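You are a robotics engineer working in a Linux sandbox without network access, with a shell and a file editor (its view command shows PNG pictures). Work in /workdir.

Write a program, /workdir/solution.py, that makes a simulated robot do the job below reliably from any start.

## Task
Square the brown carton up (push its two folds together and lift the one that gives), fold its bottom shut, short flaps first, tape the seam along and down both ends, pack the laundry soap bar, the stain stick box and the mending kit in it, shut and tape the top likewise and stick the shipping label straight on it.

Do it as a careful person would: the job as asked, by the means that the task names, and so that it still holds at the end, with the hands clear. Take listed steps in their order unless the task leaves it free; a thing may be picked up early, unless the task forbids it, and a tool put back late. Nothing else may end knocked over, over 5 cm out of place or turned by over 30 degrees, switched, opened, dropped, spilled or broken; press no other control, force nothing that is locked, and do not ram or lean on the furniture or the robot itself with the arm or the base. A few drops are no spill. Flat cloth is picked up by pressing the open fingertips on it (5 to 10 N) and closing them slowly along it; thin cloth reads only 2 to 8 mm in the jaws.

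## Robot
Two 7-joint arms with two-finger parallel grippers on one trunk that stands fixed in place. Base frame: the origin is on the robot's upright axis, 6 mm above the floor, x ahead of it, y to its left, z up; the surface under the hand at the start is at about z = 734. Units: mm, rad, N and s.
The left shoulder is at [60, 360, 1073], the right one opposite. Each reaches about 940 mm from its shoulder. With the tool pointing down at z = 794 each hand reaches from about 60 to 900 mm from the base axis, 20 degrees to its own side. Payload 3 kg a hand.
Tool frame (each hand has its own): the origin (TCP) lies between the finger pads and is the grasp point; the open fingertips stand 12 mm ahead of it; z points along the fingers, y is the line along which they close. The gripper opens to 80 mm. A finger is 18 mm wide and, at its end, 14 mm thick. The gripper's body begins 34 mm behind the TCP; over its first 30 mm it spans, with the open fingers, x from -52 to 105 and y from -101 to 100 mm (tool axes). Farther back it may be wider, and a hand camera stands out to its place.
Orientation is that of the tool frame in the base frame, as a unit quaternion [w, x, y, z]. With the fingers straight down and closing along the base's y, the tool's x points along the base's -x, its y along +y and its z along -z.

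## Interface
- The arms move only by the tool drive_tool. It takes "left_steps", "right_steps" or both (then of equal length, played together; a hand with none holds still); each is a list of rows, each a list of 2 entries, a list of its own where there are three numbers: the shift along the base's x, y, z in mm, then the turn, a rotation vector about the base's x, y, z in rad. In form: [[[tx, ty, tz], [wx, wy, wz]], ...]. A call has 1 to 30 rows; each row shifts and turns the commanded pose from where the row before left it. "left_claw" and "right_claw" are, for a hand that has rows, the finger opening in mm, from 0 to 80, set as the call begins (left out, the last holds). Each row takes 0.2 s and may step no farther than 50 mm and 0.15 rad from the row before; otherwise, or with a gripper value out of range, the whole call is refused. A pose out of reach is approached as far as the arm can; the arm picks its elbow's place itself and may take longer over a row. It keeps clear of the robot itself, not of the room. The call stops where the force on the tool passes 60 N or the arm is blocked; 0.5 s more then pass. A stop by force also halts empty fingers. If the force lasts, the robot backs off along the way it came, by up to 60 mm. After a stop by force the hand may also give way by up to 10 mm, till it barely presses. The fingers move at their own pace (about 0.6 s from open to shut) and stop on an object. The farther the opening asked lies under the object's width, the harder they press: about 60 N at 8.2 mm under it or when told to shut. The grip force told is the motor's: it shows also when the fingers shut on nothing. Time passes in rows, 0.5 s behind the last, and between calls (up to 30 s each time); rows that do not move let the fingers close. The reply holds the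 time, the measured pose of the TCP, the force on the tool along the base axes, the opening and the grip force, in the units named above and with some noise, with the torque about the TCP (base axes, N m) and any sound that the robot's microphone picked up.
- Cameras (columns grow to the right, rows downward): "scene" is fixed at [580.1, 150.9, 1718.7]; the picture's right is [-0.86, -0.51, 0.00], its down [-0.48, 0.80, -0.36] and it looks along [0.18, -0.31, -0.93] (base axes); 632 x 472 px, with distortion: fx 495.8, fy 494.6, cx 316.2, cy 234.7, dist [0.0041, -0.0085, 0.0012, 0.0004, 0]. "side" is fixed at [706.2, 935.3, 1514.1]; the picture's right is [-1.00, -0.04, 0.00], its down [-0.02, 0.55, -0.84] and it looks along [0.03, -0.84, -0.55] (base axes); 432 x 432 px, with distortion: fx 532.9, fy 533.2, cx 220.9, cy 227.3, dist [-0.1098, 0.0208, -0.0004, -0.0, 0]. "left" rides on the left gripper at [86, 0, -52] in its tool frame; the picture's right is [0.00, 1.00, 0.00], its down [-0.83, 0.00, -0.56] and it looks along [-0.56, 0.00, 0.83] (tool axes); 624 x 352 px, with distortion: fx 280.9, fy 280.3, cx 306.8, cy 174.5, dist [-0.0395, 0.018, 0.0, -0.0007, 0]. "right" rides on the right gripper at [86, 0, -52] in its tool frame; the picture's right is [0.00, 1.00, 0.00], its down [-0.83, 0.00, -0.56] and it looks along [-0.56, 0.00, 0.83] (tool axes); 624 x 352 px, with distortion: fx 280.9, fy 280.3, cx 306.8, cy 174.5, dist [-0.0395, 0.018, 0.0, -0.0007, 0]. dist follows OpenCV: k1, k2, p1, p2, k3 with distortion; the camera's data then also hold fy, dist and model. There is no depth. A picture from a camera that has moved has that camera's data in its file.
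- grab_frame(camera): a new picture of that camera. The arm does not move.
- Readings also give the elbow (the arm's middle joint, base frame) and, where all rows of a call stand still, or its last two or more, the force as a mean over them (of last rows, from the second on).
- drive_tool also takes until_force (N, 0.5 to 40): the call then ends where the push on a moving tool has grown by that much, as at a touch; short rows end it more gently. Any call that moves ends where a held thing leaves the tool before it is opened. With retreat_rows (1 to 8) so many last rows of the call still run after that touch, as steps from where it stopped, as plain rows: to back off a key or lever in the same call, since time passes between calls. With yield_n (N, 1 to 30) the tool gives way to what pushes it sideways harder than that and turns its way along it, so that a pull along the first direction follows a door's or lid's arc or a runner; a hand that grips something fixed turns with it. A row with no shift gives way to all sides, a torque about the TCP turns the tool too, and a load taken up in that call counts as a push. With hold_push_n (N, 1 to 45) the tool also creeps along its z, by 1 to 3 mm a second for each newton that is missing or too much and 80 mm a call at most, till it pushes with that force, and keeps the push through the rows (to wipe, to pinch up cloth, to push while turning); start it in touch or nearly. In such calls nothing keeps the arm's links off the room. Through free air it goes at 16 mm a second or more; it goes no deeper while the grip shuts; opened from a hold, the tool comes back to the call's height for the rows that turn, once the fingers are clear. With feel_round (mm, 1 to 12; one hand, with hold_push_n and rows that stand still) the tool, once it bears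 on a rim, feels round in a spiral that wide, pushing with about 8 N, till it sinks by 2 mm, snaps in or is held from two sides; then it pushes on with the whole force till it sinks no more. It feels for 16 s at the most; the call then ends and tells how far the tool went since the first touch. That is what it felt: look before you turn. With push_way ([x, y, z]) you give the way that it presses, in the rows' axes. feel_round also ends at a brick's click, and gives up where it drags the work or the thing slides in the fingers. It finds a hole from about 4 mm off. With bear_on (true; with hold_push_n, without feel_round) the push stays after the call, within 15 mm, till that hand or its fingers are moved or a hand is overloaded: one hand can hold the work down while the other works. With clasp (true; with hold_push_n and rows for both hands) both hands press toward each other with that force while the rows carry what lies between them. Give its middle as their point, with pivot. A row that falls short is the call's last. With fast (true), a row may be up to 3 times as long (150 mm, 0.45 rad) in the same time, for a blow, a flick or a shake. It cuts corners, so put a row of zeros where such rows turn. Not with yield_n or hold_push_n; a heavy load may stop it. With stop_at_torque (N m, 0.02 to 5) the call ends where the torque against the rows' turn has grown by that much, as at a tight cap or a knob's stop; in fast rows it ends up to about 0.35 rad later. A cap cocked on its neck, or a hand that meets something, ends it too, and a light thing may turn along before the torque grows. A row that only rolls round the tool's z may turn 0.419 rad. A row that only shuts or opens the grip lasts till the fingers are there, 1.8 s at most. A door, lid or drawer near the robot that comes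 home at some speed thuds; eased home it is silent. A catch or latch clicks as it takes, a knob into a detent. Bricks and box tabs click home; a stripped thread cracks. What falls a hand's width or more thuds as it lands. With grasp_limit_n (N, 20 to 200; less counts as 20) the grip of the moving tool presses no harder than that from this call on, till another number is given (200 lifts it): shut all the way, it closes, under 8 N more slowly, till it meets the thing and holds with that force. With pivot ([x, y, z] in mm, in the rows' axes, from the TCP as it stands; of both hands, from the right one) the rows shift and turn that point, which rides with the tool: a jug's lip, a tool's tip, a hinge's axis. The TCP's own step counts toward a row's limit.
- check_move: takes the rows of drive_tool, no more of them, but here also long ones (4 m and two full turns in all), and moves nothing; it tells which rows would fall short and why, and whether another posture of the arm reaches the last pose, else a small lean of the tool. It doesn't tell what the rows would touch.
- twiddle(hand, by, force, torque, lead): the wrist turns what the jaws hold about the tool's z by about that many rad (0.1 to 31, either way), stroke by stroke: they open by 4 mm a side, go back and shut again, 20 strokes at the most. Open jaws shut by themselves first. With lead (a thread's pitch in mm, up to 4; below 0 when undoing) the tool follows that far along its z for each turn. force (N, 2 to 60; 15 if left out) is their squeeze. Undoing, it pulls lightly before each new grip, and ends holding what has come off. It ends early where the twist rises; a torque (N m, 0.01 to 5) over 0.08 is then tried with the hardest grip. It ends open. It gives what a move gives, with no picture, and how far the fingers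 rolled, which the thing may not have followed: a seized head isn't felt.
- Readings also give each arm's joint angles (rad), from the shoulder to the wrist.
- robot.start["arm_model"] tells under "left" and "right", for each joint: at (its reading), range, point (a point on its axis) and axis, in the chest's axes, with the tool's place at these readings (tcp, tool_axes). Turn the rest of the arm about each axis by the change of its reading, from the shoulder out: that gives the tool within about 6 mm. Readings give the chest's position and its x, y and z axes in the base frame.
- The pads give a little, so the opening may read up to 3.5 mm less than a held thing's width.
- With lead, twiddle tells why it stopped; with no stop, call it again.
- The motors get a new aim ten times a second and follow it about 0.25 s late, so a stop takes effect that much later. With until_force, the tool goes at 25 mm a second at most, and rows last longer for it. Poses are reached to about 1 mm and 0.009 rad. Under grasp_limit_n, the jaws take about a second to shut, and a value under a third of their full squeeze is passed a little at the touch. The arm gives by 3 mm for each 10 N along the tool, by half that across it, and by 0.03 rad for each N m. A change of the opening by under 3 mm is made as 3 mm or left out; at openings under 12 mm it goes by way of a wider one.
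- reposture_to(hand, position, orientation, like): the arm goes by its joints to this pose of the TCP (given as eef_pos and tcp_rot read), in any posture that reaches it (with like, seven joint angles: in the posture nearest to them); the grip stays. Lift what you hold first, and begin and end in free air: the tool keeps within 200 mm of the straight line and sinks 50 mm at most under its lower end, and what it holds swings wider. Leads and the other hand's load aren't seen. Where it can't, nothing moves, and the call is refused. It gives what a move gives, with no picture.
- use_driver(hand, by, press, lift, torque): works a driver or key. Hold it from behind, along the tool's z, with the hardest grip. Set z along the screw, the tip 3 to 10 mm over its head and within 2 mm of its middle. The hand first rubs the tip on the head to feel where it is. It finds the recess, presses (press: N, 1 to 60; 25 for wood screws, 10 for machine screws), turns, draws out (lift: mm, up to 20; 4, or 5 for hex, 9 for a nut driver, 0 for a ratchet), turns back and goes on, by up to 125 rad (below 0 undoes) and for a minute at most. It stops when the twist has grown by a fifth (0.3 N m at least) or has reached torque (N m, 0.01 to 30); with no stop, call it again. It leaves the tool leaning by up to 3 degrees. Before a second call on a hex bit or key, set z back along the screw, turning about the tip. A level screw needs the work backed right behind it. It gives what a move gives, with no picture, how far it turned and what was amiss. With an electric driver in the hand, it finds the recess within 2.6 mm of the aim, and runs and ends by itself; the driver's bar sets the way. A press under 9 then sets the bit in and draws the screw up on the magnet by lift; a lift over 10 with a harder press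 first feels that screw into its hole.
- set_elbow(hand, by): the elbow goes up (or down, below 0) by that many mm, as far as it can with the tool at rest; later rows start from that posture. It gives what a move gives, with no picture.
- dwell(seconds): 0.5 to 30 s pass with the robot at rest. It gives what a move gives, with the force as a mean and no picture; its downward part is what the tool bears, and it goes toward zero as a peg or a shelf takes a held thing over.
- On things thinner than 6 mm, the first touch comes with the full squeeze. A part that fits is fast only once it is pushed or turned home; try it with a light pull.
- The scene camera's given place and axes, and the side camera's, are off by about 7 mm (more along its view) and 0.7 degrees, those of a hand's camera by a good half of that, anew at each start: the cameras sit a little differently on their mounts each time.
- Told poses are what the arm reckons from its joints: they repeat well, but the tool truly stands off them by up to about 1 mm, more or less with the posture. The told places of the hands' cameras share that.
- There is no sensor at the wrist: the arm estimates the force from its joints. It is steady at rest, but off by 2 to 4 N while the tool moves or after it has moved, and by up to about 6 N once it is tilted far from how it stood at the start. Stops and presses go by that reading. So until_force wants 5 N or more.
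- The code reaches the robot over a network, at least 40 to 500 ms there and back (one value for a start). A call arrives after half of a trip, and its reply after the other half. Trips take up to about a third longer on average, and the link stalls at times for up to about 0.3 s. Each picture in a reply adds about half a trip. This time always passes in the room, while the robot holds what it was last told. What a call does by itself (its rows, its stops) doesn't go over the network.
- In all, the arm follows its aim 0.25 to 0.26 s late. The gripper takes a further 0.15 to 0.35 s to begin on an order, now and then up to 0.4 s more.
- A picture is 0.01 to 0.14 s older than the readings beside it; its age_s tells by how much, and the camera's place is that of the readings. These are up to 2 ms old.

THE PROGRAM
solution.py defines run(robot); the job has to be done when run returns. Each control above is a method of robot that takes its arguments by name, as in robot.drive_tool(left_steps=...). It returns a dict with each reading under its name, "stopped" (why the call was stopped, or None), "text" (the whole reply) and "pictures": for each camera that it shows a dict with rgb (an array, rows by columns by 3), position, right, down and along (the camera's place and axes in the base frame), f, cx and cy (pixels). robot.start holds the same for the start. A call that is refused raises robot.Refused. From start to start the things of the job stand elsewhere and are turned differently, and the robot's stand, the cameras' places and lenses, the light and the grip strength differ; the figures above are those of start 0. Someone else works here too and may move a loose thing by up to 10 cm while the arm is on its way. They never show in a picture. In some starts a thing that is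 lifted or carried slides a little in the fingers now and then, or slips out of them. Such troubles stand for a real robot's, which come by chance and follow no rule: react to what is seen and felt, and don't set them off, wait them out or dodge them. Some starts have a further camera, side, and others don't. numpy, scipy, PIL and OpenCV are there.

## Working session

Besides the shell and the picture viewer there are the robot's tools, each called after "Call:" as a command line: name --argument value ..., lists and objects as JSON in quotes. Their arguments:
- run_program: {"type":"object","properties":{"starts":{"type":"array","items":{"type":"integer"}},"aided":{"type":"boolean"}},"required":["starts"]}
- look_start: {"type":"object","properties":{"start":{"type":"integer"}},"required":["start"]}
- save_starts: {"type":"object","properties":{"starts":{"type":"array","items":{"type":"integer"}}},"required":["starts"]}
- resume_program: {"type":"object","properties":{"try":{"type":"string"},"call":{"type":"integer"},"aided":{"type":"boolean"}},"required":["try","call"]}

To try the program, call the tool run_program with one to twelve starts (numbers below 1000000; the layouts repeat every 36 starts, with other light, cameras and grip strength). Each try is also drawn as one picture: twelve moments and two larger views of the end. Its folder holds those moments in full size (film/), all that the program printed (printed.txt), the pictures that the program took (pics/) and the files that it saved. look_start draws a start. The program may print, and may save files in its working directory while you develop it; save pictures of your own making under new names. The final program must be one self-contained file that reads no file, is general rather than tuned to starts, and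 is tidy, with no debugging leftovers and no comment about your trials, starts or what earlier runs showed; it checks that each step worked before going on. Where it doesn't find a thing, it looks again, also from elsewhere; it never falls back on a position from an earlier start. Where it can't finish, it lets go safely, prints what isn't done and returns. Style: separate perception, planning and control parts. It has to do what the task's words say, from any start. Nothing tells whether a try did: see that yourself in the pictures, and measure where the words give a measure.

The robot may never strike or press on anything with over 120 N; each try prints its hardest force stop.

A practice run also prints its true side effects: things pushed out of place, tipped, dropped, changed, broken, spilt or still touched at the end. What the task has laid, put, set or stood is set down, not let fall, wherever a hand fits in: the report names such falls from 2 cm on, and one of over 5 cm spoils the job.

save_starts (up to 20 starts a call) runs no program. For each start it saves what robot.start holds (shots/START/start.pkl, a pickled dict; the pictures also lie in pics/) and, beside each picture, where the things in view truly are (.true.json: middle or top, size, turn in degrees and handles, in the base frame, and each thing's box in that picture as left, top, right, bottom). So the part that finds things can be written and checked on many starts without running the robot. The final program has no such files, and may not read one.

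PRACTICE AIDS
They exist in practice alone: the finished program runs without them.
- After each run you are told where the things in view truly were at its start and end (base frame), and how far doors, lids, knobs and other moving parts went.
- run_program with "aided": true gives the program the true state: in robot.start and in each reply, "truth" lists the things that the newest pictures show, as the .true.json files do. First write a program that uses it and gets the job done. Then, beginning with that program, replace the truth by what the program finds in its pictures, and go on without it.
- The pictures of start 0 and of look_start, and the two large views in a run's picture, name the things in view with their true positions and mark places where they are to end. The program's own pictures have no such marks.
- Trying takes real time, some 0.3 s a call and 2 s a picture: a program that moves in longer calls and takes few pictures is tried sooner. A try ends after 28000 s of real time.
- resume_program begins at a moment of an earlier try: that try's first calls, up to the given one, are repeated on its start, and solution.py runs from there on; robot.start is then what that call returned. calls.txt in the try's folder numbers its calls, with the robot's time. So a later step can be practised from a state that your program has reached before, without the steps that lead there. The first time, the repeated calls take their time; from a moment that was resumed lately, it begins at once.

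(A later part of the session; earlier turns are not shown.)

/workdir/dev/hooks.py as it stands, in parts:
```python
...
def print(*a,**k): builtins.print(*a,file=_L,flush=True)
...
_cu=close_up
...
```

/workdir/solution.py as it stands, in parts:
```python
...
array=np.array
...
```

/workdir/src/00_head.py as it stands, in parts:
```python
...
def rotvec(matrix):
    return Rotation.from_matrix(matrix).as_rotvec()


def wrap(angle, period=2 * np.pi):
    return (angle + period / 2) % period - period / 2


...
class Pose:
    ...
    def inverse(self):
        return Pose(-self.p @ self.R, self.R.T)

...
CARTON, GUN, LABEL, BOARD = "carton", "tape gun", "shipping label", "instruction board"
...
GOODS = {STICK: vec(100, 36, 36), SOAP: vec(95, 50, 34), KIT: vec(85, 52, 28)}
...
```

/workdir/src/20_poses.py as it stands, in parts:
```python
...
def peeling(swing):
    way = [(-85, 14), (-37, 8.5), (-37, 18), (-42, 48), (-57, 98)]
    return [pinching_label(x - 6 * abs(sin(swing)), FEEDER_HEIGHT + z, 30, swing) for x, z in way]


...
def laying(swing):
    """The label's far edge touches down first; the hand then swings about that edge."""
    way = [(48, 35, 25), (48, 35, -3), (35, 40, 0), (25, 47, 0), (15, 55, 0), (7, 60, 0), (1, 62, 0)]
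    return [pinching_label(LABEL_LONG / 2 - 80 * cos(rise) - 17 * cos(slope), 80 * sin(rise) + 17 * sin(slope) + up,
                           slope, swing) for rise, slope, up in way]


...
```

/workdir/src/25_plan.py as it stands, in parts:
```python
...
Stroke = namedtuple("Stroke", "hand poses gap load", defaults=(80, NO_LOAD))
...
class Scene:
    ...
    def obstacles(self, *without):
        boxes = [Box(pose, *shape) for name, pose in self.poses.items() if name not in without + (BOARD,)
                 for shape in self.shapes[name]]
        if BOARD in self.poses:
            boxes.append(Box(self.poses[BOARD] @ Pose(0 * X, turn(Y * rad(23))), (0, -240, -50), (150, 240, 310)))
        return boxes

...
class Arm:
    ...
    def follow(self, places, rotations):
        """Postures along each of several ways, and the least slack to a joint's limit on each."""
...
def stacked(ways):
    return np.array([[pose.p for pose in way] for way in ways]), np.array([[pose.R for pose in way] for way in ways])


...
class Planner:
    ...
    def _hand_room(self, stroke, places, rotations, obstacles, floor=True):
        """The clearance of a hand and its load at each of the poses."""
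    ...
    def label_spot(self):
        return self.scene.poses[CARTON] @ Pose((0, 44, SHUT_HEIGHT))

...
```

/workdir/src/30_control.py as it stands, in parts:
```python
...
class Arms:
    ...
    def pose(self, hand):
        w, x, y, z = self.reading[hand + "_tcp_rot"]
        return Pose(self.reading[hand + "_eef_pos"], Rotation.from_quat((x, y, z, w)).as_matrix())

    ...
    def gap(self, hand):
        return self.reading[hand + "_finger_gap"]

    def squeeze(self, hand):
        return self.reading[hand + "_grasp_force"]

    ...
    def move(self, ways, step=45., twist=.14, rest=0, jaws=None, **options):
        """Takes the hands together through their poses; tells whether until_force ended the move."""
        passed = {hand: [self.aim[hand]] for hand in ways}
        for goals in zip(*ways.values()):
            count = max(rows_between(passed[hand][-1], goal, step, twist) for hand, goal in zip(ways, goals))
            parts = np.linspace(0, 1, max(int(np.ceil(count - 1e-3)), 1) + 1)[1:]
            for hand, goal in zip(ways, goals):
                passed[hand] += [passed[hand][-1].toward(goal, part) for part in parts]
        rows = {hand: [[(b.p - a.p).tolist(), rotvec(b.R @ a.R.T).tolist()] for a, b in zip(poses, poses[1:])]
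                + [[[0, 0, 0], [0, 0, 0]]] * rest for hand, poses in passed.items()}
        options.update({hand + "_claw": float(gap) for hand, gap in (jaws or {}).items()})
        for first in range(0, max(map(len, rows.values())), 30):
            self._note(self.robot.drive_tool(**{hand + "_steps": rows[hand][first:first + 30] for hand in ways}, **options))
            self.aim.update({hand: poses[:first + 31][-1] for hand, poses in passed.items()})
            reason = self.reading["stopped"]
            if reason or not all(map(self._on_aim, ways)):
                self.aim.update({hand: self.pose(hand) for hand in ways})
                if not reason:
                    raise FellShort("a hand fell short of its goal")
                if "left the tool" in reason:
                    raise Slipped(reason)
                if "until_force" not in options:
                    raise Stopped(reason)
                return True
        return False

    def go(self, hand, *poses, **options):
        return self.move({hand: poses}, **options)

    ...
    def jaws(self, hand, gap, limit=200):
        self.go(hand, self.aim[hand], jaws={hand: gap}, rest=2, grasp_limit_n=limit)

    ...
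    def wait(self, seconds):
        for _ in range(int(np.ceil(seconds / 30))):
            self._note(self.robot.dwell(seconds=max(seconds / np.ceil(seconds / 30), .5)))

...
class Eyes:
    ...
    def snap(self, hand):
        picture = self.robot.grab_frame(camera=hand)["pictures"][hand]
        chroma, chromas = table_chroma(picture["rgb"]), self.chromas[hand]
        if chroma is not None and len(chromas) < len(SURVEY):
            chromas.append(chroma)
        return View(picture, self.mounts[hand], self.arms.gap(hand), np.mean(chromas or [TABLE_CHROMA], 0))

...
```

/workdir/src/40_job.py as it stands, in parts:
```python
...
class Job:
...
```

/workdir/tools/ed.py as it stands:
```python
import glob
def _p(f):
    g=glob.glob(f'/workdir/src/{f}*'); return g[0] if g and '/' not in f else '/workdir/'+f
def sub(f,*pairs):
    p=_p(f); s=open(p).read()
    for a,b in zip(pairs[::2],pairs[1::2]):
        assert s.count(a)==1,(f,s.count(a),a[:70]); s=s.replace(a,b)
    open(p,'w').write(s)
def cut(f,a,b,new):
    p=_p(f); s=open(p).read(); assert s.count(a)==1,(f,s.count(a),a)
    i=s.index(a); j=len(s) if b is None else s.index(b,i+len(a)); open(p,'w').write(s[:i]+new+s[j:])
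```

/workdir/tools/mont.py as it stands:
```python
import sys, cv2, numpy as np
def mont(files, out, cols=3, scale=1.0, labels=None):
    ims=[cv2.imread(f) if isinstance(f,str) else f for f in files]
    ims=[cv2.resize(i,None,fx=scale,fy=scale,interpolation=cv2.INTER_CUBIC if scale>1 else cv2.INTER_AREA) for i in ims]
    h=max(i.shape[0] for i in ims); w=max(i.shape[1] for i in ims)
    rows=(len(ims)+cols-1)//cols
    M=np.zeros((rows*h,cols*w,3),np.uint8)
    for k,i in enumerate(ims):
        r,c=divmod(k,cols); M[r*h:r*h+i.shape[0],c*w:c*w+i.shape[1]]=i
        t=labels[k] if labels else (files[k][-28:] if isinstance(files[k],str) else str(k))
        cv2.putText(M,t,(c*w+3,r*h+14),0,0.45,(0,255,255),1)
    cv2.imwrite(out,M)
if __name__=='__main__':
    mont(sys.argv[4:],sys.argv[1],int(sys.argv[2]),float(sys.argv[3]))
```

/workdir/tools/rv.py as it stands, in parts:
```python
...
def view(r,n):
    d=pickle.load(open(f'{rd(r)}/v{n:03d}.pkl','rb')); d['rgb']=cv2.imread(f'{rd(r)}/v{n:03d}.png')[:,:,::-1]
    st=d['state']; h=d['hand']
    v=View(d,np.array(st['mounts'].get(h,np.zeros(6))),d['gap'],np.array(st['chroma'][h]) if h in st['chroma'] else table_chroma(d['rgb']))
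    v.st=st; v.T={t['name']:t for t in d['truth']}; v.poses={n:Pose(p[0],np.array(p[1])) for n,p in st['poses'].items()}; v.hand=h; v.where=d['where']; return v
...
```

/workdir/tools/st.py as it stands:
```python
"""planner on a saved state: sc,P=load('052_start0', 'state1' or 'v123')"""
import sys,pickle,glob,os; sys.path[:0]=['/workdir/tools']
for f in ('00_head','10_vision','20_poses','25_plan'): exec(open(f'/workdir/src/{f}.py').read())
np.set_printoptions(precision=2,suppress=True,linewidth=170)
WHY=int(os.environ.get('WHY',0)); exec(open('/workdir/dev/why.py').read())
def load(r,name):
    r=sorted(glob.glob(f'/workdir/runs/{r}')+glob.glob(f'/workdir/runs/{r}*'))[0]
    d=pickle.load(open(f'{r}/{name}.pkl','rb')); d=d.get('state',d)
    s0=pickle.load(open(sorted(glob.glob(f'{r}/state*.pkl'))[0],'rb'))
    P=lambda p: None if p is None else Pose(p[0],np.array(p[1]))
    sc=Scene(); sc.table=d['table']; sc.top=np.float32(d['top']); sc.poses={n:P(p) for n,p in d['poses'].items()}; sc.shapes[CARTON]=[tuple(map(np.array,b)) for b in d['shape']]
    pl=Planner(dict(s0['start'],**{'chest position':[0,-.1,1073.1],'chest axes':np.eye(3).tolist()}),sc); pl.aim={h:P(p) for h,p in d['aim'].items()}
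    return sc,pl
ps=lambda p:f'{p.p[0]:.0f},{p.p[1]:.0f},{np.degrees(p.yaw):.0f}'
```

```bash
cd /workdir && sed -n 1,118p src/10_vision.py; sed -n '/^def filled/,/^def close_up/p;/^def new_in_carton/,$p' src/10_vision.py; cd runs/060_start4; ../../py ../../tools/mont.py /tmp/m.png 3 0.7 v212.png v308.png v338.png v399.png v430.png v515.png
```

```text
# ----------------------------------------------------------------------------
# Perception: pictures, colours, and models fitted to outlines
# ----------------------------------------------------------------------------

TABLE_CHROMA = vec(-.11, -.25)
HUES = {"table": (68, 146, .09), "brown": (8, 42, .30), "amber": (36, 42, .6),
        "yellow": (42, 64, .33), "teal": (152, 197, .25), "blue": (198, 245, .28), "purple": (255, 330, .15)}
EVIDENCE = {
    "anything": (1, {}),
    "card": (-.6, {"table": -1, "yellow": .3, "brown": 1}),
    "blue": (-1, {"blue": 1}),
    "roll": (-.3, {"table": -1, "brown": 1, "blue": .3}),
    "label": (-1, {"white": 1}),
    "feeder": (.3, {"table": -1, "brown": -1, "yellow": -1, "dark": 1}),
    SOAP: (-.4, {"table": -1, "pale": .5, "brown": -.05, "amber": .7, "purple": -1, "teal": -1, "yellow": 1}),
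    STICK: (-.2, {"table": -1, "pale": .5, "brown": -1, "yellow": -1, "purple": -1, "teal": 1}),
    KIT: (-.2, {"table": -1, "pale": .5, "brown": -1, "yellow": -1, "teal": -1, "purple": 1}),
}

Part = namedtuple("Part", "stuff corners")
Fit = namedtuple("Fit", "values support count")


def table_chroma(rgb):
    """The logarithms of the table's red and blue over its green, which tell the colour cast; or None."""
    small = cv2.resize(rgb, None, fx=.25, fy=.25, interpolation=cv2.INTER_AREA).reshape(-1, 3) / 255 + .02
    chroma = np.log(small[:, [0, 2]] / small[:, 1:2])
    green = (chroma.sum(1) < -.15) & (chroma[:, 0] < .03) & (small[:, 1] > .2) & (small[:, 1] < .98)
    return np.median(chroma[green], 0) if green.mean() > .08 else None


class View:
    """A picture of a hand camera; mount is that camera's shared error estimate."""

    def __init__(self, picture, mount, gap, chroma):
        self.raw = picture["rgb"].astype(np.float32) / 255
        self.told = Pose(picture["position"], np.c_[picture["right"], picture["down"], picture["along"]])
        self.focal = vec(picture["f"], picture.get("fy", picture["f"]))
        self.centre = vec(picture["cx"], picture["cy"])
        self.dist = vec(*picture.get("dist", [0] * 5))
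        self.mount = mount
        red, blue = np.exp(TABLE_CHROMA - chroma)
        self.rgb = cv2.GaussianBlur(self.raw * np.float32([red, 1, blue]), (0, 0), .8)
        self.seen = self._beside_fingers(gap)
        self.colours = self._classify()
        self._evidence = {}

    def _beside_fingers(self, gap):
        seen = np.ones(self.raw.shape[:2], np.uint8)
        for side in (1, -1):
            finger = np.r_[block((-15, 15), (-7, 21), [18]), block((-16, 16), (-6, 36), [-40])] + Y * gap / 2
            outline = self._to_pixels(CAMERA.local(finger * (1, side, 1)))
            cv2.fillConvexPoly(seen, cv2.convexHull(outline.astype(np.int32)), 0)
        return seen > 0

    def _classify(self):
        hue, saturation, value = cv2.split(cv2.cvtColor(self.rgb, cv2.COLOR_RGB2HSV))
        found = {name: (hue >= low) & (hue < high) & (saturation > least) & (value > .07)
                 for name, (low, high, least) in HUES.items()}
        level = np.median(value[found["table"]]) if found["table"].any() else .6
        found["lit table"] = found["table"] & (value > .55 * level)
        found["dark"] = ~found["table"] & (value < .35 * level)
        found["pale"] = (saturation < .33) & (value > np.where(found["table"], 1.35, .9) * level)
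        white = (saturation < .22) & (value > np.where(found["table"], 1.3, .95) * level)
        found["white"] = cv2.morphologyEx(white.astype(np.uint8), cv2.MORPH_CLOSE, np.ones((3, 3))) > 0
        return {name: mask & self.seen for name, mask in found.items()}

    def evidence(self, stuff):
        """For each pixel, from -1 to 1, how much it looks like that stuff."""
        if stuff not in self._evidence:
            other, weights = EVIDENCE[stuff]
            image = np.float32(other) * self.seen
            for colour, weight in weights.items():
                image[self.colours[colour]] = weight
            self._evidence[stuff] = image
        return self._evidence[stuff]

    @property
    def camera(self):
        return self.told @ Pose(self.mount[:3], turn(self.mount[3:]))

    def _to_pixels(self, points):
        x, y = np.clip(points[:, :2] / np.maximum(points[:, 2:], 1), -3, 3).T
        k1, k2, p1, p2, k3 = self.dist
        r = np.minimum(x * x + y * y, 2.2)
        gain = 1 + r * (k1 + r * (k2 + r * k3))
        bent = np.c_[x * gain + 2 * p1 * x * y + p2 * (r + 2 * x * x), y * gain + 2 * p2 * x * y + p1 * (r + 2 * y * y)]
        return bent * self.focal + self.centre

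    def project(self, points):
        points = np.asarray(points, float)
        return self._to_pixels(self.camera.local(points.reshape(-1, 3))).reshape(*points.shape[:-1], 2)

    def on_level(self, pixel, z):
        """The point at height z that shows at that pixel."""
        matrix = np.r_[np.c_[np.diag(self.focal), self.centre], [Z]]
        x, y = cv2.undistortPoints(np.float64([[pixel]]), matrix, self.dist).ravel()
        origin, ray = self.camera.p, self.camera.R @ (x, y, 1)
        return origin + ray * (z - origin[2]) / min(ray[2], -1e-3)

    def at(self, image, points):
        return sample(image, self.project(points))

    def blobs(self, colour, z, most=3):
        """Where the largest patches of a colour lie, if they are at height z."""
        mask = cv2.morphologyEx(self.colours[colour].astype(np.uint8), cv2.MORPH_OPEN, np.ones((3, 3)))
        _, _, stats, middles = cv2.connectedComponentsWithStats(cv2.dilate(mask, np.ones((5, 5))))
        order = 1 + np.argsort(-stats[1:, cv2.CC_STAT_AREA])[:most]
        return [self.on_level(middles[k], z) for k in order if stats[k, cv2.CC_STAT_AREA] > 90]


def sample(image, pixels):
    spots = np.float32(pixels).reshape(-1, pixels.shape[-2], 2)
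    found = cv2.remap(np.float32(image), spots, None, cv2.INTER_LINEAR)
    return found.reshape(pixels.shape[:-1] + image.shape[2:])


def filled(parts, views):
    """The mean evidence inside the parts' silhouettes, from -1 to 1."""
    return coverage(parts, views) / max(coverage([Part("anything", part.corners) for part in parts], views), 1)


def close_up(name, pose, view, lifted):
def new_in_carton(before, after, carton):
    """Where a later view into the carton shows a new good: points 2 mm apart, in the carton's frame."""
    grid = np.stack(np.meshgrid(np.arange(-114, 115, 2.), np.arange(-80, 81, 2.), [42]), -1)[:, :, 0]
    change = np.log(after.at(after.rgb, carton(grid)) + .04) - np.log(before.at(before.rgb, carton(grid)) + .04)
    brighter = cv2.blur(change - np.median(change, (0, 1)), (3, 3)).max(-1) > .25
    _, patches, stats, _ = cv2.connectedComponentsWithStats(cv2.morphologyEx(np.uint8(brighter), cv2.MORPH_OPEN, np.ones((9, 9))))
    return grid[(stats[:, cv2.CC_STAT_AREA] > 300)[patches] & (patches > 0)]
```

View /tmp/m.png

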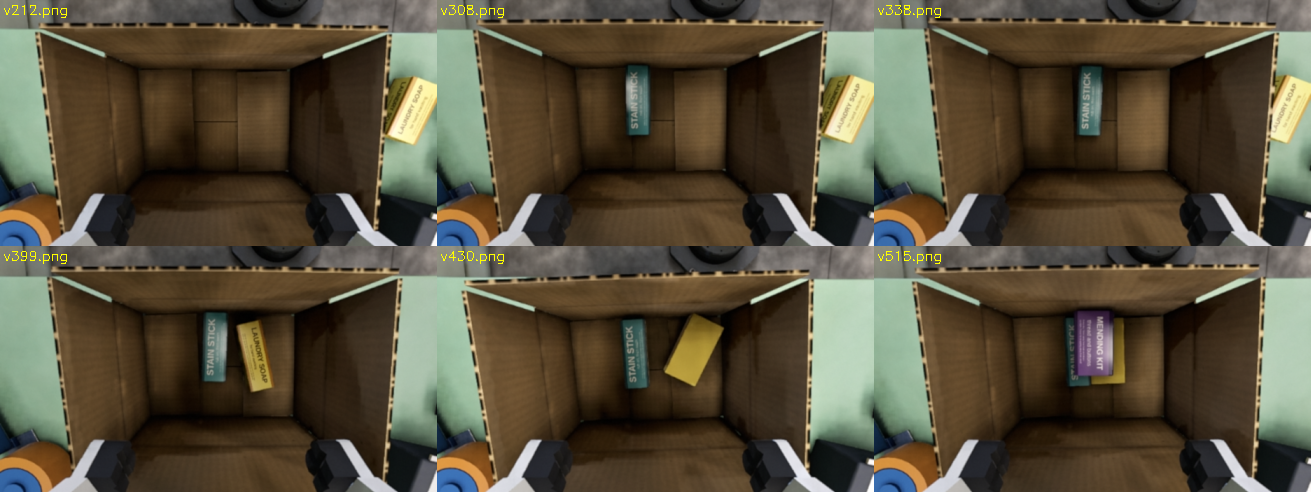

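```bash
cd /workdir && cat > /tmp/a.py <<'E'
from st import *
sc,P=load('060_start4','state11')
print(sc.poses[CARTON].p,np.degrees(sc.poses[CARTON].yaw),sc.poses[LABEL].p,np.degrees(sc.poses[LABEL].yaw))
np.set_printoptions(precision=2,suppress=True,linewidth=150)
a=P.arms['left']
for sw in range(-45,46,15):
    pe=[sc.poses[LABEL]@p for p in peeling(sw)]; la=[P.label_spot()@p for p in laying(sw)]
    o=[]
    for w in (pe,la,pe+la):
        q,s=a.follow(*stacked([w])); o.append(s[0])
    print(sw,np.array(o),P._hand_room(Stroke('left',pe+la,24),*stacked([pe+la]),sc.obstacles(CARTON,LABEL)).min(), a.follow(*stacked([pe]))[0][0,0], a.follow(*stacked([la]))[0][0,-1])
E
./py /tmp/a.py; grep -B4 -A3 "Stopped" runs/060_start6/log.txt | sed -E 's/ q[-0-9.,]+//g' | cut -c1-220; grep -h "steadying_beside\|labelling\|held_label\|laid_label" runs/060_start[56]/log.txt
```

```text
[ 633.12 -284.37  747.28] 1.2292199102990755 [758.8   27.36 747.28] -13.234553695001777
-45 [0.13 0.2  0.13] 32.015804394686484 [-0.69  1.56  1.05  1.67 -2.14 -0.18 -0.7 ] [ 0.81  0.87  0.13  1.41  1.68  0.11 -2.54]
-30 [0.11 0.24 0.11] 37.73943766725699 [-0.79  1.6   1.21  1.81 -2.75  0.24 -0.14] [ 0.78  0.84  0.05  1.6  -0.08 -0.   -0.8 ]
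-15 [-1.    0.84 -1.  ] 41.892404905631 [ 0.14  0.87  0.36  2.11 -0.   -0.58 -1.73] [ 0.56  0.89  0.35  1.42 -0.95  0.48 -0.12]
0 [0.25 0.77 0.25] 44.1916882556161 [ 0.2   0.64  0.3   1.93 -2.61  0.54  1.05] [ 0.67  0.96  0.34  1.22 -0.91  0.86 -0.15]
15 [0.72 0.44 0.44] 41.892404905631 [ 0.57  0.63 -0.03  1.93 -2.14  0.63  0.87] [ 0.83  1.16  0.29  0.8  -0.86  1.28 -0.24]
30 [ 0.94 -1.   -1.  ] 37.73943766725699 [ 0.57  0.68  0.07  1.88 -1.82  0.92  0.64] [ 1.07  1.51 -0.53  0.2  -0.11  1.66 -0.46]
45 [ 0.83 -1.   -1.  ] 32.015804394686484 [ 0.6   0.78  0.14  1.74 -1.61  1.21  0.51] [ 1.28  1.31 -0.65  0.71 -0.09  1.64 -0.44]
[45] 104s open_out<square_up  |l 663,24,768 F-1,0,-1 g36.3 |r 630,-370,783 F1,1,-1 g80.0
[46] 105s open_out<square_up  |l 663,24,756 F-2,-0,-1 g36.3 |r 630,-370,771 F-0,1,0 g80.0
[47] 107s open_out<square_up  |l 665,19,756 F-1,19,3 g36.3 |r 631,-364,771 F-1,-20,-1 g80.0/0.5
[48] 113s open_out<square_up  |l 664,-56,754 F-1,1,-0 g36.3 |r 633,-400,934 F1,1,-1 g80.0 stopped in row 25 (right hand): the force on the tool passed its limit at 66 N (the readings are from after the stop); the command
  !! Stopped stopped in row 25 (right hand): the force on the tool passed its limit at 66 N (the readin
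[49] 115s open_out<square_up  |l 654,-79,758 F-2,-0,1 g36.3 |r 634,-329,936 F-1,1,-1 g80.0
[50] 117s set_creases<square_up  |r 634,-326,918 F-1,-1,-1 g80.0
[51] 120s rack_over<set_creases  |l 656,-52,759 F-1,-0,-2 g36.3 |r 639,-267,915 F-1,1,-2 g80.0
     labelling -> 0 
     held_label -> 3.9,0.1,-1.7 
     steadying_beside -> (100 45) 
     laid_label -> 586.5,-190.8,10.5 
     laid_label -> 587.4,-192.2,10.4 
     labelling -> 15 
     held_label -> 4.3,2.3,-3.0 
     steadying_beside -> (100 60) 
     laid_label -> 699.1,-55.8,-10.0 
     laid_label -> 699.9,-56.2,-10.2 
```

```bash
cd /workdir && sed -n '/STEP 11/,$p' runs/060_start4/log.txt | sed -E 's/ q[-0-9.,]+//g' | cut -c1-150 | head -12;  cat > /tmp/a.py <<'E'
from rv import *
v=view('060_start8',223)
h,s,val=cv2.split(cv2.cvtColor(v.rgb,cv2.COLOR_RGB2HSV))
for (x,y) in ((310,150),(250,200),(100,100),(500,60),(310,270)): print(h[y,x],s[y,x],val[y,x])
E
./py /tmp/a.py; sed -n '/^def locate/,/^def ground_map/p;/^def find(/,/^def filled/p' src/10_vision.py; cat tools/rv.py | head -30
```

```text
=== STEP 11 stick the label on call 602 real 1249s cpu 57s
[603] 1476s _cross<travel  |r 381,-601,1077 F2,1,-1 g80.1
[604] 1478s travel<park  |r 381,-601,1077 F2,0,-1 g80.1
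[605] 1483s _cross<travel  |l 716,29,987 F-0,0,-0 g80.1
[606] 1485s travel<look  |l 716,29,987 F-0,0,-0 g80.1
[607] 1486s travel<look  |l 716,27,986 F0,0,-0 g80.1
[608] snap<look PIC left carto:627,-198,799/1/t90 soap:607,-313,769/93/t174 stick:651,-312,768/-87 kit:629,-324,801/90 label:759,27,822/-103 feede:785
     find shipping label -> 948.2,-320.1,-5.7 
     labelling -> None 
  !! Failure no way was found to take the label
FAILED step 11 call 608: Failure no way was found to take the label
  File "solution.py", line 2252, in run
149.17787 0.56838727 0.25434387
148.05879 0.5915073 0.2713191
98.38187 0.20591411 0.4537583
82.38254 0.33437097 0.27641207
155.37485 0.37828517 0.46767226
def locate(parts, guesses, views, table, step=8., least=.45):
    """The pose on the table at which the parts match the views, or None."""
    def model(values):
        return placed(parts, values, table)

    if not len(guesses):
        return None
    size = np.ptp(np.vstack([part.corners for part in parts]), axis=0).max()
    rough = search(model, guesses, (step, step, 2 * step / size), views)
    found = fit(model, rough, vec(15, 15, .2), views)
    if found.support < least or found.count < 14 or filled(model(found.values), views) < .25:
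        return None
    return flat(found.values[0], found.values[1], table, found.values[2])


def guesses_at(points, anchor, yaws):
    """Poses at which a thing's point anchor lies at one of the points."""
    return [(*(point - turn(Z * yaw) @ anchor)[:2], yaw) for point in points for yaw in rad(yaws)]


def find_flat_carton(views, table):
    middles = [point for view in views for point in view.blobs("brown", table + 10, 2)]
    guesses = guesses_at(middles, Y * (LEFT_FOLD + RIGHT_FOLD) / 2, np.arange(-45, 46, 15))
    return locate(flat_carton_parts(), guesses, views, table, 20.)


def find_good(name, views, table):
    colour = {SOAP: "yellow", STICK: "teal", KIT: "purple"}[name]
    middles = [point for view in views for point in view.blobs(colour, table + 20)]
    return locate(good_parts(name), guesses_at(middles, 0 * X, np.arange(0, 180, 20)), views, table)


def find_gun(views, table):
    hubs = [point for view in views for point in view.blobs("blue", table + GUN_HUB[2])]
    return locate(GUN_PARTS, guesses_at(hubs, GUN_HUB, np.arange(-90, 91, 6)), views, table, least=.35)


def find_label(views, table):
    middles = [point for view in views for colour, height in (("white", FEEDER_HEIGHT), ("dark", 45))
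               for point in view.blobs(colour, table + height, 5)]
    return locate(FEEDER_PARTS, guesses_at(middles, 0 * X, np.arange(-60, 61, 15)), views, table)


def ground_map(views, colour, points):
def find(name, views, table):
    if name in GOODS:
        return find_good(name, views, table)
    return {CARTON: find_flat_carton, GUN: find_gun, LABEL: find_label, BOARD: find_board}[name](views, table)


def in_sight(name, pose, views):
    corners = pose(np.vstack([part.corners for part in PARTS[name]]))
    return any(view.at(view.seen, corners).mean() > .6 for view in views)


def track(name, pose, views):
    """The thing's exact pose if it still lies about where it was, else None."""
    found = fit(lambda values: placed(PARTS[name], values, pose.p[2]), (*pose.p[:2], pose.yaw), vec(3, 3, .05), views)
    return flat(*found.values[:2], pose.p[2], found.values[2]) if found.support > .6 and found.count > 20 else None


def filled(parts, views):
"""load views of a run"""
import sys,pickle,glob; sys.path[:0]=['/workdir/tools']
from mont import mont
for f in ('00_head','10_vision','20_poses'): exec(open(f'/workdir/src/{f}.py').read())
np.set_printoptions(precision=1,suppress=True,linewidth=170)
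def rd(r): return sorted(glob.glob(f'/workdir/runs/{r}')+glob.glob(f'/workdir/runs/{r}*'))[0]
def view(r,n):
    d=pickle.load(open(f'{rd(r)}/v{n:03d}.pkl','rb')); d['rgb']=cv2.imread(f'{rd(r)}/v{n:03d}.png')[:,:,::-1]
    st=d['state']; h=d['hand']
    v=View(d,np.array(st['mounts'].get(h,np.zeros(6))),d['gap'],np.array(st['chroma'][h]) if h in st['chroma'] else table_chroma(d['rgb']))
    v.st=st; v.T={t['name']:t for t in d['truth']}; v.poses={n:Pose(p[0],np.array(p[1])) for n,p in st['poses'].items()}; v.hand=h; v.where=d['where']; return v
def img(v): return np.uint8(np.clip(v.raw*255,0,255))[:,:,::-1].copy()
def draw(v,models,im=None):
    if im is None: im=img(v)
    for parts in models:
        w,s,n,st=silhouette(parts,v)
        for p in s: cv2.circle(im,tuple(np.int32(p*8)),6,(0,0,255),-1,cv2.LINE_AA,3)
    return im
def at(parts,P): return [Part(p.stuff,P(p.corners)) for p in parts]
```

View /workdir/runs/060_start4/v608.png

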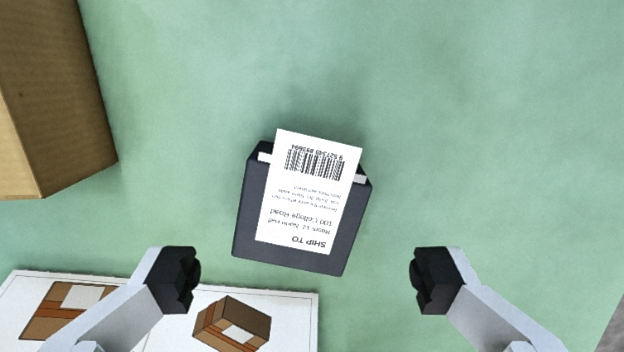

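```bash
cd /workdir && for s in 060_start4 060_start5 060_start6 060_start7 055_start1 055_start2; do echo "$s: $(grep -E "jaws<(open_in_step|felt_width|holds)" runs/$s/log.txt | sed -E 's/.*jaws<(.).* g([0-9.]+).*/\1\2/; s/^o//' | head -48 | tr '\n' ' ')"; done; cat build; ls dev | tr '\n' ' '
```

```text
060_start4: f38.1 f56.1 f37.0 f56.1 f36.3 f56.1 76.1 13.9 56.1 76.1 14.5 55.9 75.9 14.5 56.1 76.1 14.3 56.3 76.3 14.1 56.1 76.1 14.5 55.9 75.9 14.5 56.1 76.1 13.6 56.1 75.9 14.1 55.9 75.9 13.6 56.1 h36.1 h56.1 76.1 13.9 55.7 h36.1 h56.1 75.9 14.3 55.9 75.9 14.3 
060_start5: f38.0 f56.0 f37.1 f56.0 f36.2 f56.2 76.1 13.7 56.2 76.1 14.2 55.8 75.8 13.7 55.4 76.5 14.0 56.3 76.3 13.7 56.0 76.0 14.0 56.3 76.3 13.7 56.0 76.0 14.0 55.6 h36.2 h56.0 76.0 14.0 56.3 76.3 14.2 56.0 76.0 14.2 56.2 76.1 14.6 56.0 76.0 14.2 56.2 76.1 
060_start6: f37.8 f56.2 f37.1 f56.2 f36.3 f56.2 76.0 14.4 56.2 76.0 14.0 56.2 76.4 14.0 55.8 75.7 14.0 56.2 76.0 13.7 56.2 76.0 13.7 55.4 h35.9 h55.8 75.7 13.7 56.2 76.0 13.7 56.2 76.0 14.0 55.8 75.7 14.0 55.8 75.7 14.4 56.6 h35.9 h55.8 75.7 13.7 55.8 75.7 14.4 
060_start7: f38.1 f56.0 f37.0 f56.0 f36.1 f56.0 76.2 13.7 55.7 75.6 14.3 56.3 h35.8 h55.7 75.6 14.3 56.3 h35.8 h55.7 75.6 13.7 55.7 75.6 14.0 55.7 75.9 14.0 56.0 76.2 14.3 56.0 75.9 14.3 56.3 h35.8 h55.7 75.6 14.0 56.6 76.4 13.7 55.4 h35.8 h55.7 f38.9 f55.7 f37.8 f55.7 
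055_start1: h49.9 f38.9 f55.9 f36.8 f55.9 f36.8 f55.9 75.9 13.8 56.4 h35.9 f55.0 f72.0 f52.9 f72.0 f52.9 f72.0 75.9 14.3 71.5 75.7 13.8 71.5 75.7 14.0 71.8 75.7 14.3 72.0 75.9 14.5 72.0 75.9 13.8 72.5 76.4 13.6 72.2 h51.8 
055_start2: f38.0 f56.0 f37.0 f56.0 f36.0 f56.0 76.0 13.6 56.0 76.0 13.6 56.0 76.0 14.2 56.0 76.0 13.6 56.2 h35.6 h50.2 f54.0 f72.0 f52.8 f72.0 f52.0 f72.0 76.0 13.6 72.0 76.0 14.2 72.0 76.0 13.6 72.4 h51.8 
#!/usr/bin/env python3
"""build [final] [last=N] [from=RUNPREFIX:STEP] [extra=file]"""
import sys,glob,pickle
a=dict(x.split('=') if '=' in x else (x,1) for x in sys.argv[1:])
s=''.join(open(f).read() for f in sorted(glob.glob('/workdir/src/*.py')))
if 'final' not in a:
    R=None
    if 'from' in a:
        r,k=a['from'].split(':'); d=glob.glob(f'/workdir/runs/{r}')+glob.glob(f'/workdir/runs/{r}*'); R=pickle.load(open(f'{d[0]}/state{k}.pkl','rb')); print('resume',d[0].split('/')[-1],'call',R['call'])
    s+=f"\n\narray=np.array\nRESUME={R!r}\nLAST={a.get('last',99)}\nWHY=0\nTRACE={open('/workdir/dev/trace.txt').read().split()!r}\n"
    s+=f"WATCH={a.get('watch')!r}\n"
    if 'extra' in a: s+=open(a['extra']).read()
    s+=open('/workdir/dev/hooks.py').read()
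compile(s,'solution.py','exec'); open('/workdir/solution.py','w').write(s)
bkin.py e1.py e10.py e11.py e12.py e13.py e14.py e2.py e3.py e4.py e5.py e6.py e7.py e8.py e9.py hooks.py kin.py layouts.pkl lib0.py sq.py trace.txt why.py x1.py x2.py x3.py x4.py 
```

```bash
cd /workdir && cat > dev/x5.py <<'E'
def _take(self,name,pose,grip,wide):
    arms,hand,W=self.arms,self.packer,GOODS[name][1]
    def F(n=6):
        f=[]
        for _ in range(n): arms.wait(.5); f.append(arms.squeeze(hand))
        return np.mean(f)
    def down(): arms.go(hand,grip+24*Z,step=20,rest=1); arms.go(hand,grip,step=4,until_force=7)
    def up(): arms.go(hand,grip+65*Z,step=20)
    def phase():
        g=arms.gap(hand); lo,hi=g-.35,g+.35
        for k in range(4):
            mid=(lo+hi)/2; s=-1 if k%2==0 else 1
            arms.jaws(hand,mid+s*5-.5)
            n=round(arms.gap(hand)-mid)
            if n==s*5: hi=mid
            else: lo=mid
            lo+=n; hi+=n
        return (lo+hi)/2
    up(); print('RES zero',F(12))
    for it in range(22):
        arms.jaws(hand,80); arms.jaws(hand,wide); down()
        for g in (W+2,W+1):
            if it==0 or g==W+1: arms.jaws(hand,g+.4); arms.jaws(hand,W+6)
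        arms.jaws(hand,W+.4); f0,g0=F(),arms.gap(hand); arms.jaws(hand,wide); up()
        while True:
            for o in (14,76,wide): arms.jaws(hand,o)
            if abs(wrap(arms.gap(hand)-.2,1))<.35:
                p=phase()
                if abs(wrap(p-.2,1))<.22: break
        prev=W+.2+wrap(p-.2,1); down()
        arms.jaws(hand,prev+1); arms.jaws(hand,W+6); arms.jaws(hand,prev); f1=F(4); arms.jaws(hand,W+6)
        arms.heard=''; arms.jaws(hand,prev-.58); f,g=F(),arms.gap(hand)
        arms.go(hand,grip+12*Z,step=4,rest=10); f2,g2=F(4),arms.gap(hand)
        s,fill=_cu(name,pose+12*Z,self.eyes.snap(hand),True); d=(pose+12*Z).inverse()@s
        arms.go(hand,grip+Z,step=4)
        print(f'RES touch {g0:.1f}/{f0:.2f} prev {prev:.2f}/{f1:.2f} grip {g:.1f}/{f:.2f} lifted {g2:.1f}/{f2:.2f} dz {d.p[2]:.0f} sag {np.degrees(rotvec(d.R))[1]:.0f}',arms.heard)
        arms.jaws(hand,wide); up()
        if arms.heard: break
    raise RuntimeError('done')
Job.take_good=_take
E
./build from=060_start7:7 extra=dev/x5.py; ./build from=060_start5:7 extra=dev/x5.py
```

```text
resume 060_start7 call 309
resume 060_start5 call 184
```

Call:
resume_program --try "060_start5" --call 184

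```text
start 5: the program ran to its end; ended at 1653 s after 806 calls; force stops 0; side effects: none; picture: runs/061_start5/film.png
truly, at the start (base frame, mm): brown carton middle [677.0, -107.0, 746.0], turned -87.0 degrees; laundry soap bar middle [543.0, 58.0, 761.0], turned 34.0 degrees; brown carton inside top [633.0, -109.0, 832.0], turned -87.0 degrees; stain stick box middle [539.0, 174.0, 762.0], turned -4.0 degrees; mending kit middle [695.0, 101.0, 758.0], turned 112.0 degrees; shipping label middle [794.0, 155.0, 819.0], turned -87.0 degrees; brown carton back bottom flap middle [592.0, -281.0, 755.0], turned to 0.0 degrees (shut 90.0, open 0.0); brown carton right bottom flap middle [598.0, -316.0, 749.0], turned to -0.0 degrees (shut 90.0, open 0.0); brown carton back wall middle [686.0, -276.0, 755.0], turned to 178.0 degrees (shut 90.0, open 0.0); brown carton front bottom flap middle [583.0, -111.0, 746.0], turned to 0.0 degrees (shut 90.0, open 0.0); brown carton left bottom flap middle [586.0, -76.0, 752.0], turned to 0.0 degrees (shut 90.0, open 0.0); brown carton right wall middle [687.0, -312.0, 749.0], turned to 2.0 degrees (shut 90.0, open 0.0); brown carton left wall middle [675.0, -71.0, 752.0], turned to 2.0 degrees (shut 90.0, open 0.0); brown carton back top flap middle [779.0, -272.0, 755.0], turned to 0.0 degrees (shut 90.0, open 0.0); label feeder middle [820.0, 156.0, 781.0], turned -87.0 degrees; brown carton right top flap middle [777.0, -307.0, 749.0], turned to -0.0 degrees (shut 90.0, open 0.0)
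truly, at the end (base frame, mm): brown carton middle [684.0, -233.0, 796.0], turned -90.0 degrees; laundry soap bar middle [543.0, 58.0, 761.0], turned 34.0 degrees; brown carton inside top [597.0, -234.0, 752.0], turned -90.0 degrees; stain stick box middle [541.0, 176.0, 762.0], turned -3.0 degrees; mending kit middle [695.0, 101.0, 758.0], turned 112.0 degrees; shipping label middle [794.0, 155.0, 819.0], turned -87.0 degrees; brown carton left top flap middle [596.0, -114.0, 886.0], turned to -0.0 degrees (shut 90.0, open 0.0); brown carton left wall middle [596.0, -114.0, 796.0], turned to 88.3 degrees (shut 90.0, open 0.0); label feeder middle [820.0, 156.0, 781.0], turned -87.0 degrees; brown carton left bottom flap middle [598.0, -157.0, 749.0], turned to 90.0 degrees (shut 90.0, open 0.0); brown carton back top flap middle [511.0, -239.0, 890.0], turned to 1.4 degrees (shut 90.0, open 0.0); brown carton back wall middle [510.0, -239.0, 796.0], turned to 91.7 degrees (shut 90.0, open 0.0); brown carton back bottom flap middle [553.0, -239.0, 746.0], turned to 90.2 degrees (shut 90.0, open 0.0); brown carton front top flap middle [684.0, -233.0, 890.0], turned to -0.0 degrees (shut 90.0, open 0.0); brown carton front bottom flap middle [641.0, -233.0, 746.0], turned to 90.2 degrees (shut 90.0, open 0.0)
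truly, parts that move: brown carton back bottom flap turns from 90 (shut) to 0 (open) degrees: 0 at the start, 0 to 90.3 on the way, 90.2 at the end; brown carton right bottom flap turns from 90 (shut) to 0 (open) degrees: -0 at the start, -0 to 152 on the way, 90 at the end; brown carton back wall turns from 90 (shut) to 0 (open) degrees: 178 at the start, 45 to 178 on the way, 91.7 at the end; brown carton front bottom flap turns from 90 (shut) to 0 (open) degrees: 0 at the start, -0.2 to 90.3 on the way, 90.2 at the end; brown carton left bottom flap turns from 90 (shut) to 0 (open) degrees: 0 at the start, 0 to 152.5 on the way, 90 at the end; brown carton right wall turns from 90 (shut) to 0 (open) degrees: 2 at the start, 2 to 135 on the way, 88.3 at the end; brown carton left wall turns from 90 (shut) to 0 (open) degrees: 2 at the start, 2 to 135 on the way, 88.3 at the end; brown carton back top flap turns from 90 (shut) to 0 (open) degrees: 0 at the start, 0 to 2.8 on the way, 1.4 at the end
FAILED step 7 call 990: FellShort a hand fell short of its goal sim 1653s real 737s
```

```bash
cd /workdir && grep RES $(./last)/log.txt
```

```text
RES zero 0.05833333333333334
RES touch 36.2/0.92 prev 36.37/0.45 grip 36.2/3.32 lifted 36.2/3.05 dz 0 sag 0 
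RES touch 36.2/0.87 prev 36.13/0.42 grip 36.2/4.45 lifted 36.2/4.35 dz -0 sag 0 
RES touch 36.2/1.02 prev 36.27/0.40 grip 36.2/4.90 lifted 36.0/4.20 dz -2 sag 0 
RES touch 36.2/0.88 prev 36.13/0.38 grip 35.8/4.22 lifted 35.8/4.28 dz 1 sag 1 
RES touch 36.0/0.48 prev 36.27/0.57 grip 35.8/3.40 lifted 35.8/3.67 dz 0 sag 0 
RES touch 36.0/0.47 prev 36.32/0.05 grip 35.8/2.87 lifted 35.8/3.18 dz 0 sag 0 
RES touch 36.0/0.38 prev 36.13/0.28 grip 35.8/4.03 lifted 35.8/4.08 dz 0 sag 0 
RES touch 36.0/0.35 prev 36.37/0.22 grip 35.8/2.82 lifted 35.8/3.15 dz 0 sag 0 
RES touch 36.0/0.48 prev 36.37/0.72 grip 36.0/2.48 lifted 36.0/2.72 dz -0 sag 1 
RES touch 36.0/0.43 prev 36.13/0.03 grip 35.8/4.17 lifted 35.8/3.88 dz 1 sag 0 
RES touch 36.0/0.60 prev 36.09/0.38 grip 35.8/4.05 lifted 35.8/4.30 dz 0 sag 0 
RES touch 36.0/0.72 prev 36.28/0.08 grip 35.8/3.40 lifted 35.8/3.33 dz -0 sag 0 
RES touch 36.0/0.67 prev 36.32/0.07 grip 35.8/3.13 lifted 35.8/3.00 dz -0 sag 0 
```

```bash
cd /workdir && grep -E "down<" runs/061_start5/log.txt | awk 'NR%2==0{print $1,$5,$6}' | tr '\n' ' '; tail -12 runs/061_start5/log.txt | cut -c1-200 | grep -E "^\[|AIM"; grep -E "straddle<" runs/060_start7/log.txt | awk 'NR%2==0{print $5}' | head -30 | tr '\n' ' '
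```

```text
[208] 522,175,774 F0,-1,2 [230] 522,176,774 F0,-1,2 [258] 522,175,774 F-2,0,2 [298] 522,175,774 F0,-2,2 [326] 522,175,773 F-1,-1,2 [346] 522,175,773 F-1,-2,2 [374] 522,176,773 F1,-2,2 [394] 522,175,773 F-1,-1,2 [422] 522,176,772 F-1,-2,1 [448] 522,175,773 F2,-2,2 [476] 522,176,771 F0,-1,2 [509] 522,176,772 F-0,-2,2 [537] 522,175,771 F-1,-2,1 [557] 522,176,771 F0,-0,3 [585] 522,176,770 F-0,-2,1 [618] 522,176,771 F0,-2,2 [646] 522,176,770 F1,-1,2 [708] 522,176,771 F0,-2,1 [736] 522,176,770 F0,-2,1 [756] 522,176,769 F-2,-1,2 [784] 522,175,770 F-1,-2,1 [818] 522,176,770 F1,-2,3 [846] 522,175,769 F-0,-1,1 [866] 522,175,768 F0,-1,1 [894] 522,175,768 F-0,-1,1 [914] 522,176,768 F-0,-3,3 [942] 522,175,768 F-0,-3,1 [962] 523,176,768 F-2,-1,2 [988] 523,176,774 F-1,-2,1 AIM {'left': (array([ 380.  ,  460.  , 1074.39]), array([ 0.1 , -0.73, -0.36,  2.69, -0.26,  1.16, -0.07])), 'right': (array([522.81, 176.54, 864.39]), array([ 0.37,  1.  ,  0.66,  1.23, -0.29,  1.27,
541,76,765 602,81,765 603,81,764 602,81,764 602,81,764 602,81,763 604,81,764 605,81,764 604,81,764 605,81,764 605,81,764 604,81,763 604,81,763 605,81,762 604,81,762 605,82,761 604,82,764 604,81,764 604,82,765 604,82,764 604,81,764 604,82,763 604,82,763 604,82,763 604,82,762 604,82,762 605,82,764 604,82,765 604,82,765 604,82,764 
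```

```bash
cd /workdir && ./py - <<'E'
from ed import *
sub('30_control','''        passed = {hand: [self.aim[hand]] for hand in ways}
''','''        passed = {hand: [self.pose(hand) if "until_force" in options else self.aim[hand]] for hand in ways}
''')
E
sed -i 's/range(22)/range(16)/' dev/x5.py
sed -i 's/^    up(); print(.RES zero.,F(12))/    down()\n    if not self.eyes.between_fingers(hand,name,pose,False): up(); return False\n    up()/' dev/x5.py
./build from=060_start7:7 extra=dev/x5.py
```

```text
resume 060_start7 call 309
```

Call:
resume_program --try "060_start7" --call 309

```text
start 7: the program ran to its end; ended at 2060 s after 934 calls; force stops 0; side effects: none; picture: runs/062_start7/film.png
truly, at the start (base frame, mm): brown carton middle [540.0, -236.0, 735.0], turned -87.0 degrees; laundry soap bar middle [470.0, -1.0, 751.0], turned 158.0 degrees; brown carton inside top [495.0, -238.0, 822.0], turned -87.0 degrees; stain stick box middle [527.0, 77.0, 752.0], turned 177.0 degrees; mending kit middle [616.0, -24.0, 748.0], turned -24.0 degrees; shipping label middle [791.0, -1.0, 809.0], turned -83.0 degrees; brown carton left bottom flap middle [448.0, -205.0, 742.0], turned to 0.0 degrees (shut 90.0, open 0.0); brown carton front bottom flap middle [446.0, -240.0, 735.0], turned to 0.0 degrees (shut 90.0, open 0.0); brown carton left wall middle [538.0, -200.0, 742.0], turned to 2.0 degrees (shut 90.0, open 0.0); brown carton back bottom flap middle [454.0, -410.0, 745.0], turned to 0.0 degrees (shut 90.0, open 0.0); brown carton back wall middle [548.0, -405.0, 745.0], turned to 178.0 degrees (shut 90.0, open 0.0); brown carton left top flap middle [628.0, -196.0, 742.0], turned to 0.0 degrees (shut 90.0, open 0.0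); brown carton front top flap middle [634.0, -231.0, 735.0], turned to 0.0 degrees (shut 90.0, open 0.0); brown carton back top flap middle [642.0, -401.0, 745.0], turned to 0.0 degrees (shut 90.0, open 0.0); label feeder middle [817.0, 2.0, 771.0], turned -83.0 degrees
truly, at the end (base frame, mm): brown carton middle [640.0, -338.0, 786.0], turned -90.0 degrees; laundry soap bar middle [470.0, -1.0, 751.0], turned 158.0 degrees; brown carton inside top [553.0, -338.0, 741.0], turned -90.0 degrees; stain stick box middle [616.0, 79.0, 752.0], turned 177.0 degrees; mending kit middle [616.0, -24.0, 748.0], turned -24.0 degrees; shipping label middle [791.0, -1.0, 809.0], turned -83.0 degrees; label feeder middle [817.0, 2.0, 771.0], turned -83.0 degrees; brown carton left wall middle [553.0, -217.0, 786.0], turned to 89.3 degrees (shut 90.0, open 0.0); brown carton left top flap middle [553.0, -217.0, 876.0], turned to -0.0 degrees (shut 90.0, open 0.0); brown carton left bottom flap middle [554.0, -260.0, 739.0], turned to 90.0 degrees (shut 90.0, open 0.0); brown carton front top flap middle [640.0, -338.0, 880.0], turned to -0.1 degrees (shut 90.0, open 0.0); brown carton front bottom flap middle [597.0, -338.0, 736.0], turned to 90.2 degrees (shut 90.0, open 0.0); brown carton back bottom flap middle [509.0, -340.0, 735.0], turned to 90.2 degrees (shut 90.0, open 0.0); brown carton back wall middle [466.0, -340.0, 786.0], turned to 90.7 degrees (shut 90.0, open 0.0); brown carton back top flap middle [467.0, -340.0, 880.0], turned to 1.5 degrees (shut 90.0, open 0.0)
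truly, parts that move: brown carton left bottom flap turns from 90 (shut) to 0 (open) degrees: 0 at the start, 0 to 152 on the way, 90 at the end; brown carton front bottom flap turns from 90 (shut) to 0 (open) degrees: 0 at the start, 0 to 90.3 on the way, 90.2 at the end; brown carton left wall turns from 90 (shut) to 0 (open) degrees: 2 at the start, 2 to 135 on the way, 89.3 at the end; brown carton back bottom flap turns from 90 (shut) to 0 (open) degrees: 0 at the start, -0.3 to 90.3 on the way, 90.2 at the end; brown carton back wall turns from 90 (shut) to 0 (open) degrees: 178 at the start, 45 to 178 on the way, 90.7 at the end; brown carton left top flap turns from 90 (shut) to 0 (open) degrees: 0 at the start, 0 to 0 on the way, -0 at the end; brown carton front top flap turns from 90 (shut) to 0 (open) degrees: 0 at the start, -0.4 to 2.2 on the way, -0.1 at the end; brown carton back top flap turns from 90 (shut) to 0 (open) degrees: 0 at the start, -0.5 to 2.6 on the way, 1.5 at the end
FAILED step 7 call 1243: RuntimeError done sim 2060s real 858s
```

```bash
cd /workdir && grep RES $(./last)/log.txt; grep -E "down<" $(./last)/log.txt | awk 'NR%6==0{print $5}' | tr '\n' ' '
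```

```text
RES touch 36.1/0.40 prev 36.23/0.05 grip 35.8/1.20 lifted 36.1/1.80 dz -5 sag 9 
RES touch 36.7/0.05 prev 36.32/0.15 grip 35.8/0.82 lifted 36.1/1.35 dz -7 sag 7 
RES touch 36.7/0.10 prev 36.23/0.25 grip 35.8/1.27 lifted 36.1/1.57 dz -6 sag 8 
RES touch 36.7/0.10 prev 36.28/0.10 grip 35.8/1.32 lifted 36.1/1.83 dz -2 sag 1 
RES touch 36.1/0.28 prev 36.23/0.05 grip 35.8/1.17 lifted 36.1/1.75 dz -1 sag 5 
RES touch 36.7/0.05 prev 36.02/0.45 grip 35.8/1.55 lifted 36.1/1.95 dz -0 sag 5 
RES touch 36.7/0.03 prev 36.15/0.05 grip 35.8/1.55 lifted 36.1/2.10 dz -2 sag 1 
RES touch 36.7/0.18 prev 36.02/0.28 grip 35.8/1.42 lifted 36.1/2.00 dz -1 sag 2 
RES touch 36.7/0.25 prev 36.32/0.28 grip 35.8/1.18 lifted 36.1/1.27 dz -5 sag 10 
RES touch 36.7/0.08 prev 36.28/0.25 grip 35.8/1.00 lifted 36.1/1.58 dz -3 sag 9 
RES touch 36.7/0.08 prev 36.23/0.03 grip 35.8/1.17 lifted 36.1/2.00 dz -2 sag 5 
RES touch 36.7/0.33 prev 36.32/0.05 grip 35.8/0.80 lifted 36.1/1.40 dz -7 sag 7 
RES touch 36.7/0.03 prev 36.32/0.03 grip 35.8/0.90 lifted 36.1/1.35 dz -4 sag 3 
RES touch 37.0/0.08 prev 36.02/0.30 grip 35.6/1.20 lifted 36.1/1.95 dz 0 sag 1 
RES touch 36.7/0.10 prev 36.19/0.00 grip 35.8/1.23 lifted 36.1/1.80 dz -2 sag 1 
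RES touch 36.7/0.12 prev 36.32/0.10 grip 35.8/0.98 lifted 36.1/1.43 dz -4 sag 10 
604,80,765 604,80,765 604,81,766 604,80,765 604,80,765 604,80,764 604,81,764 604,81,764 604,81,765 604,80,765 604,80,765 
```

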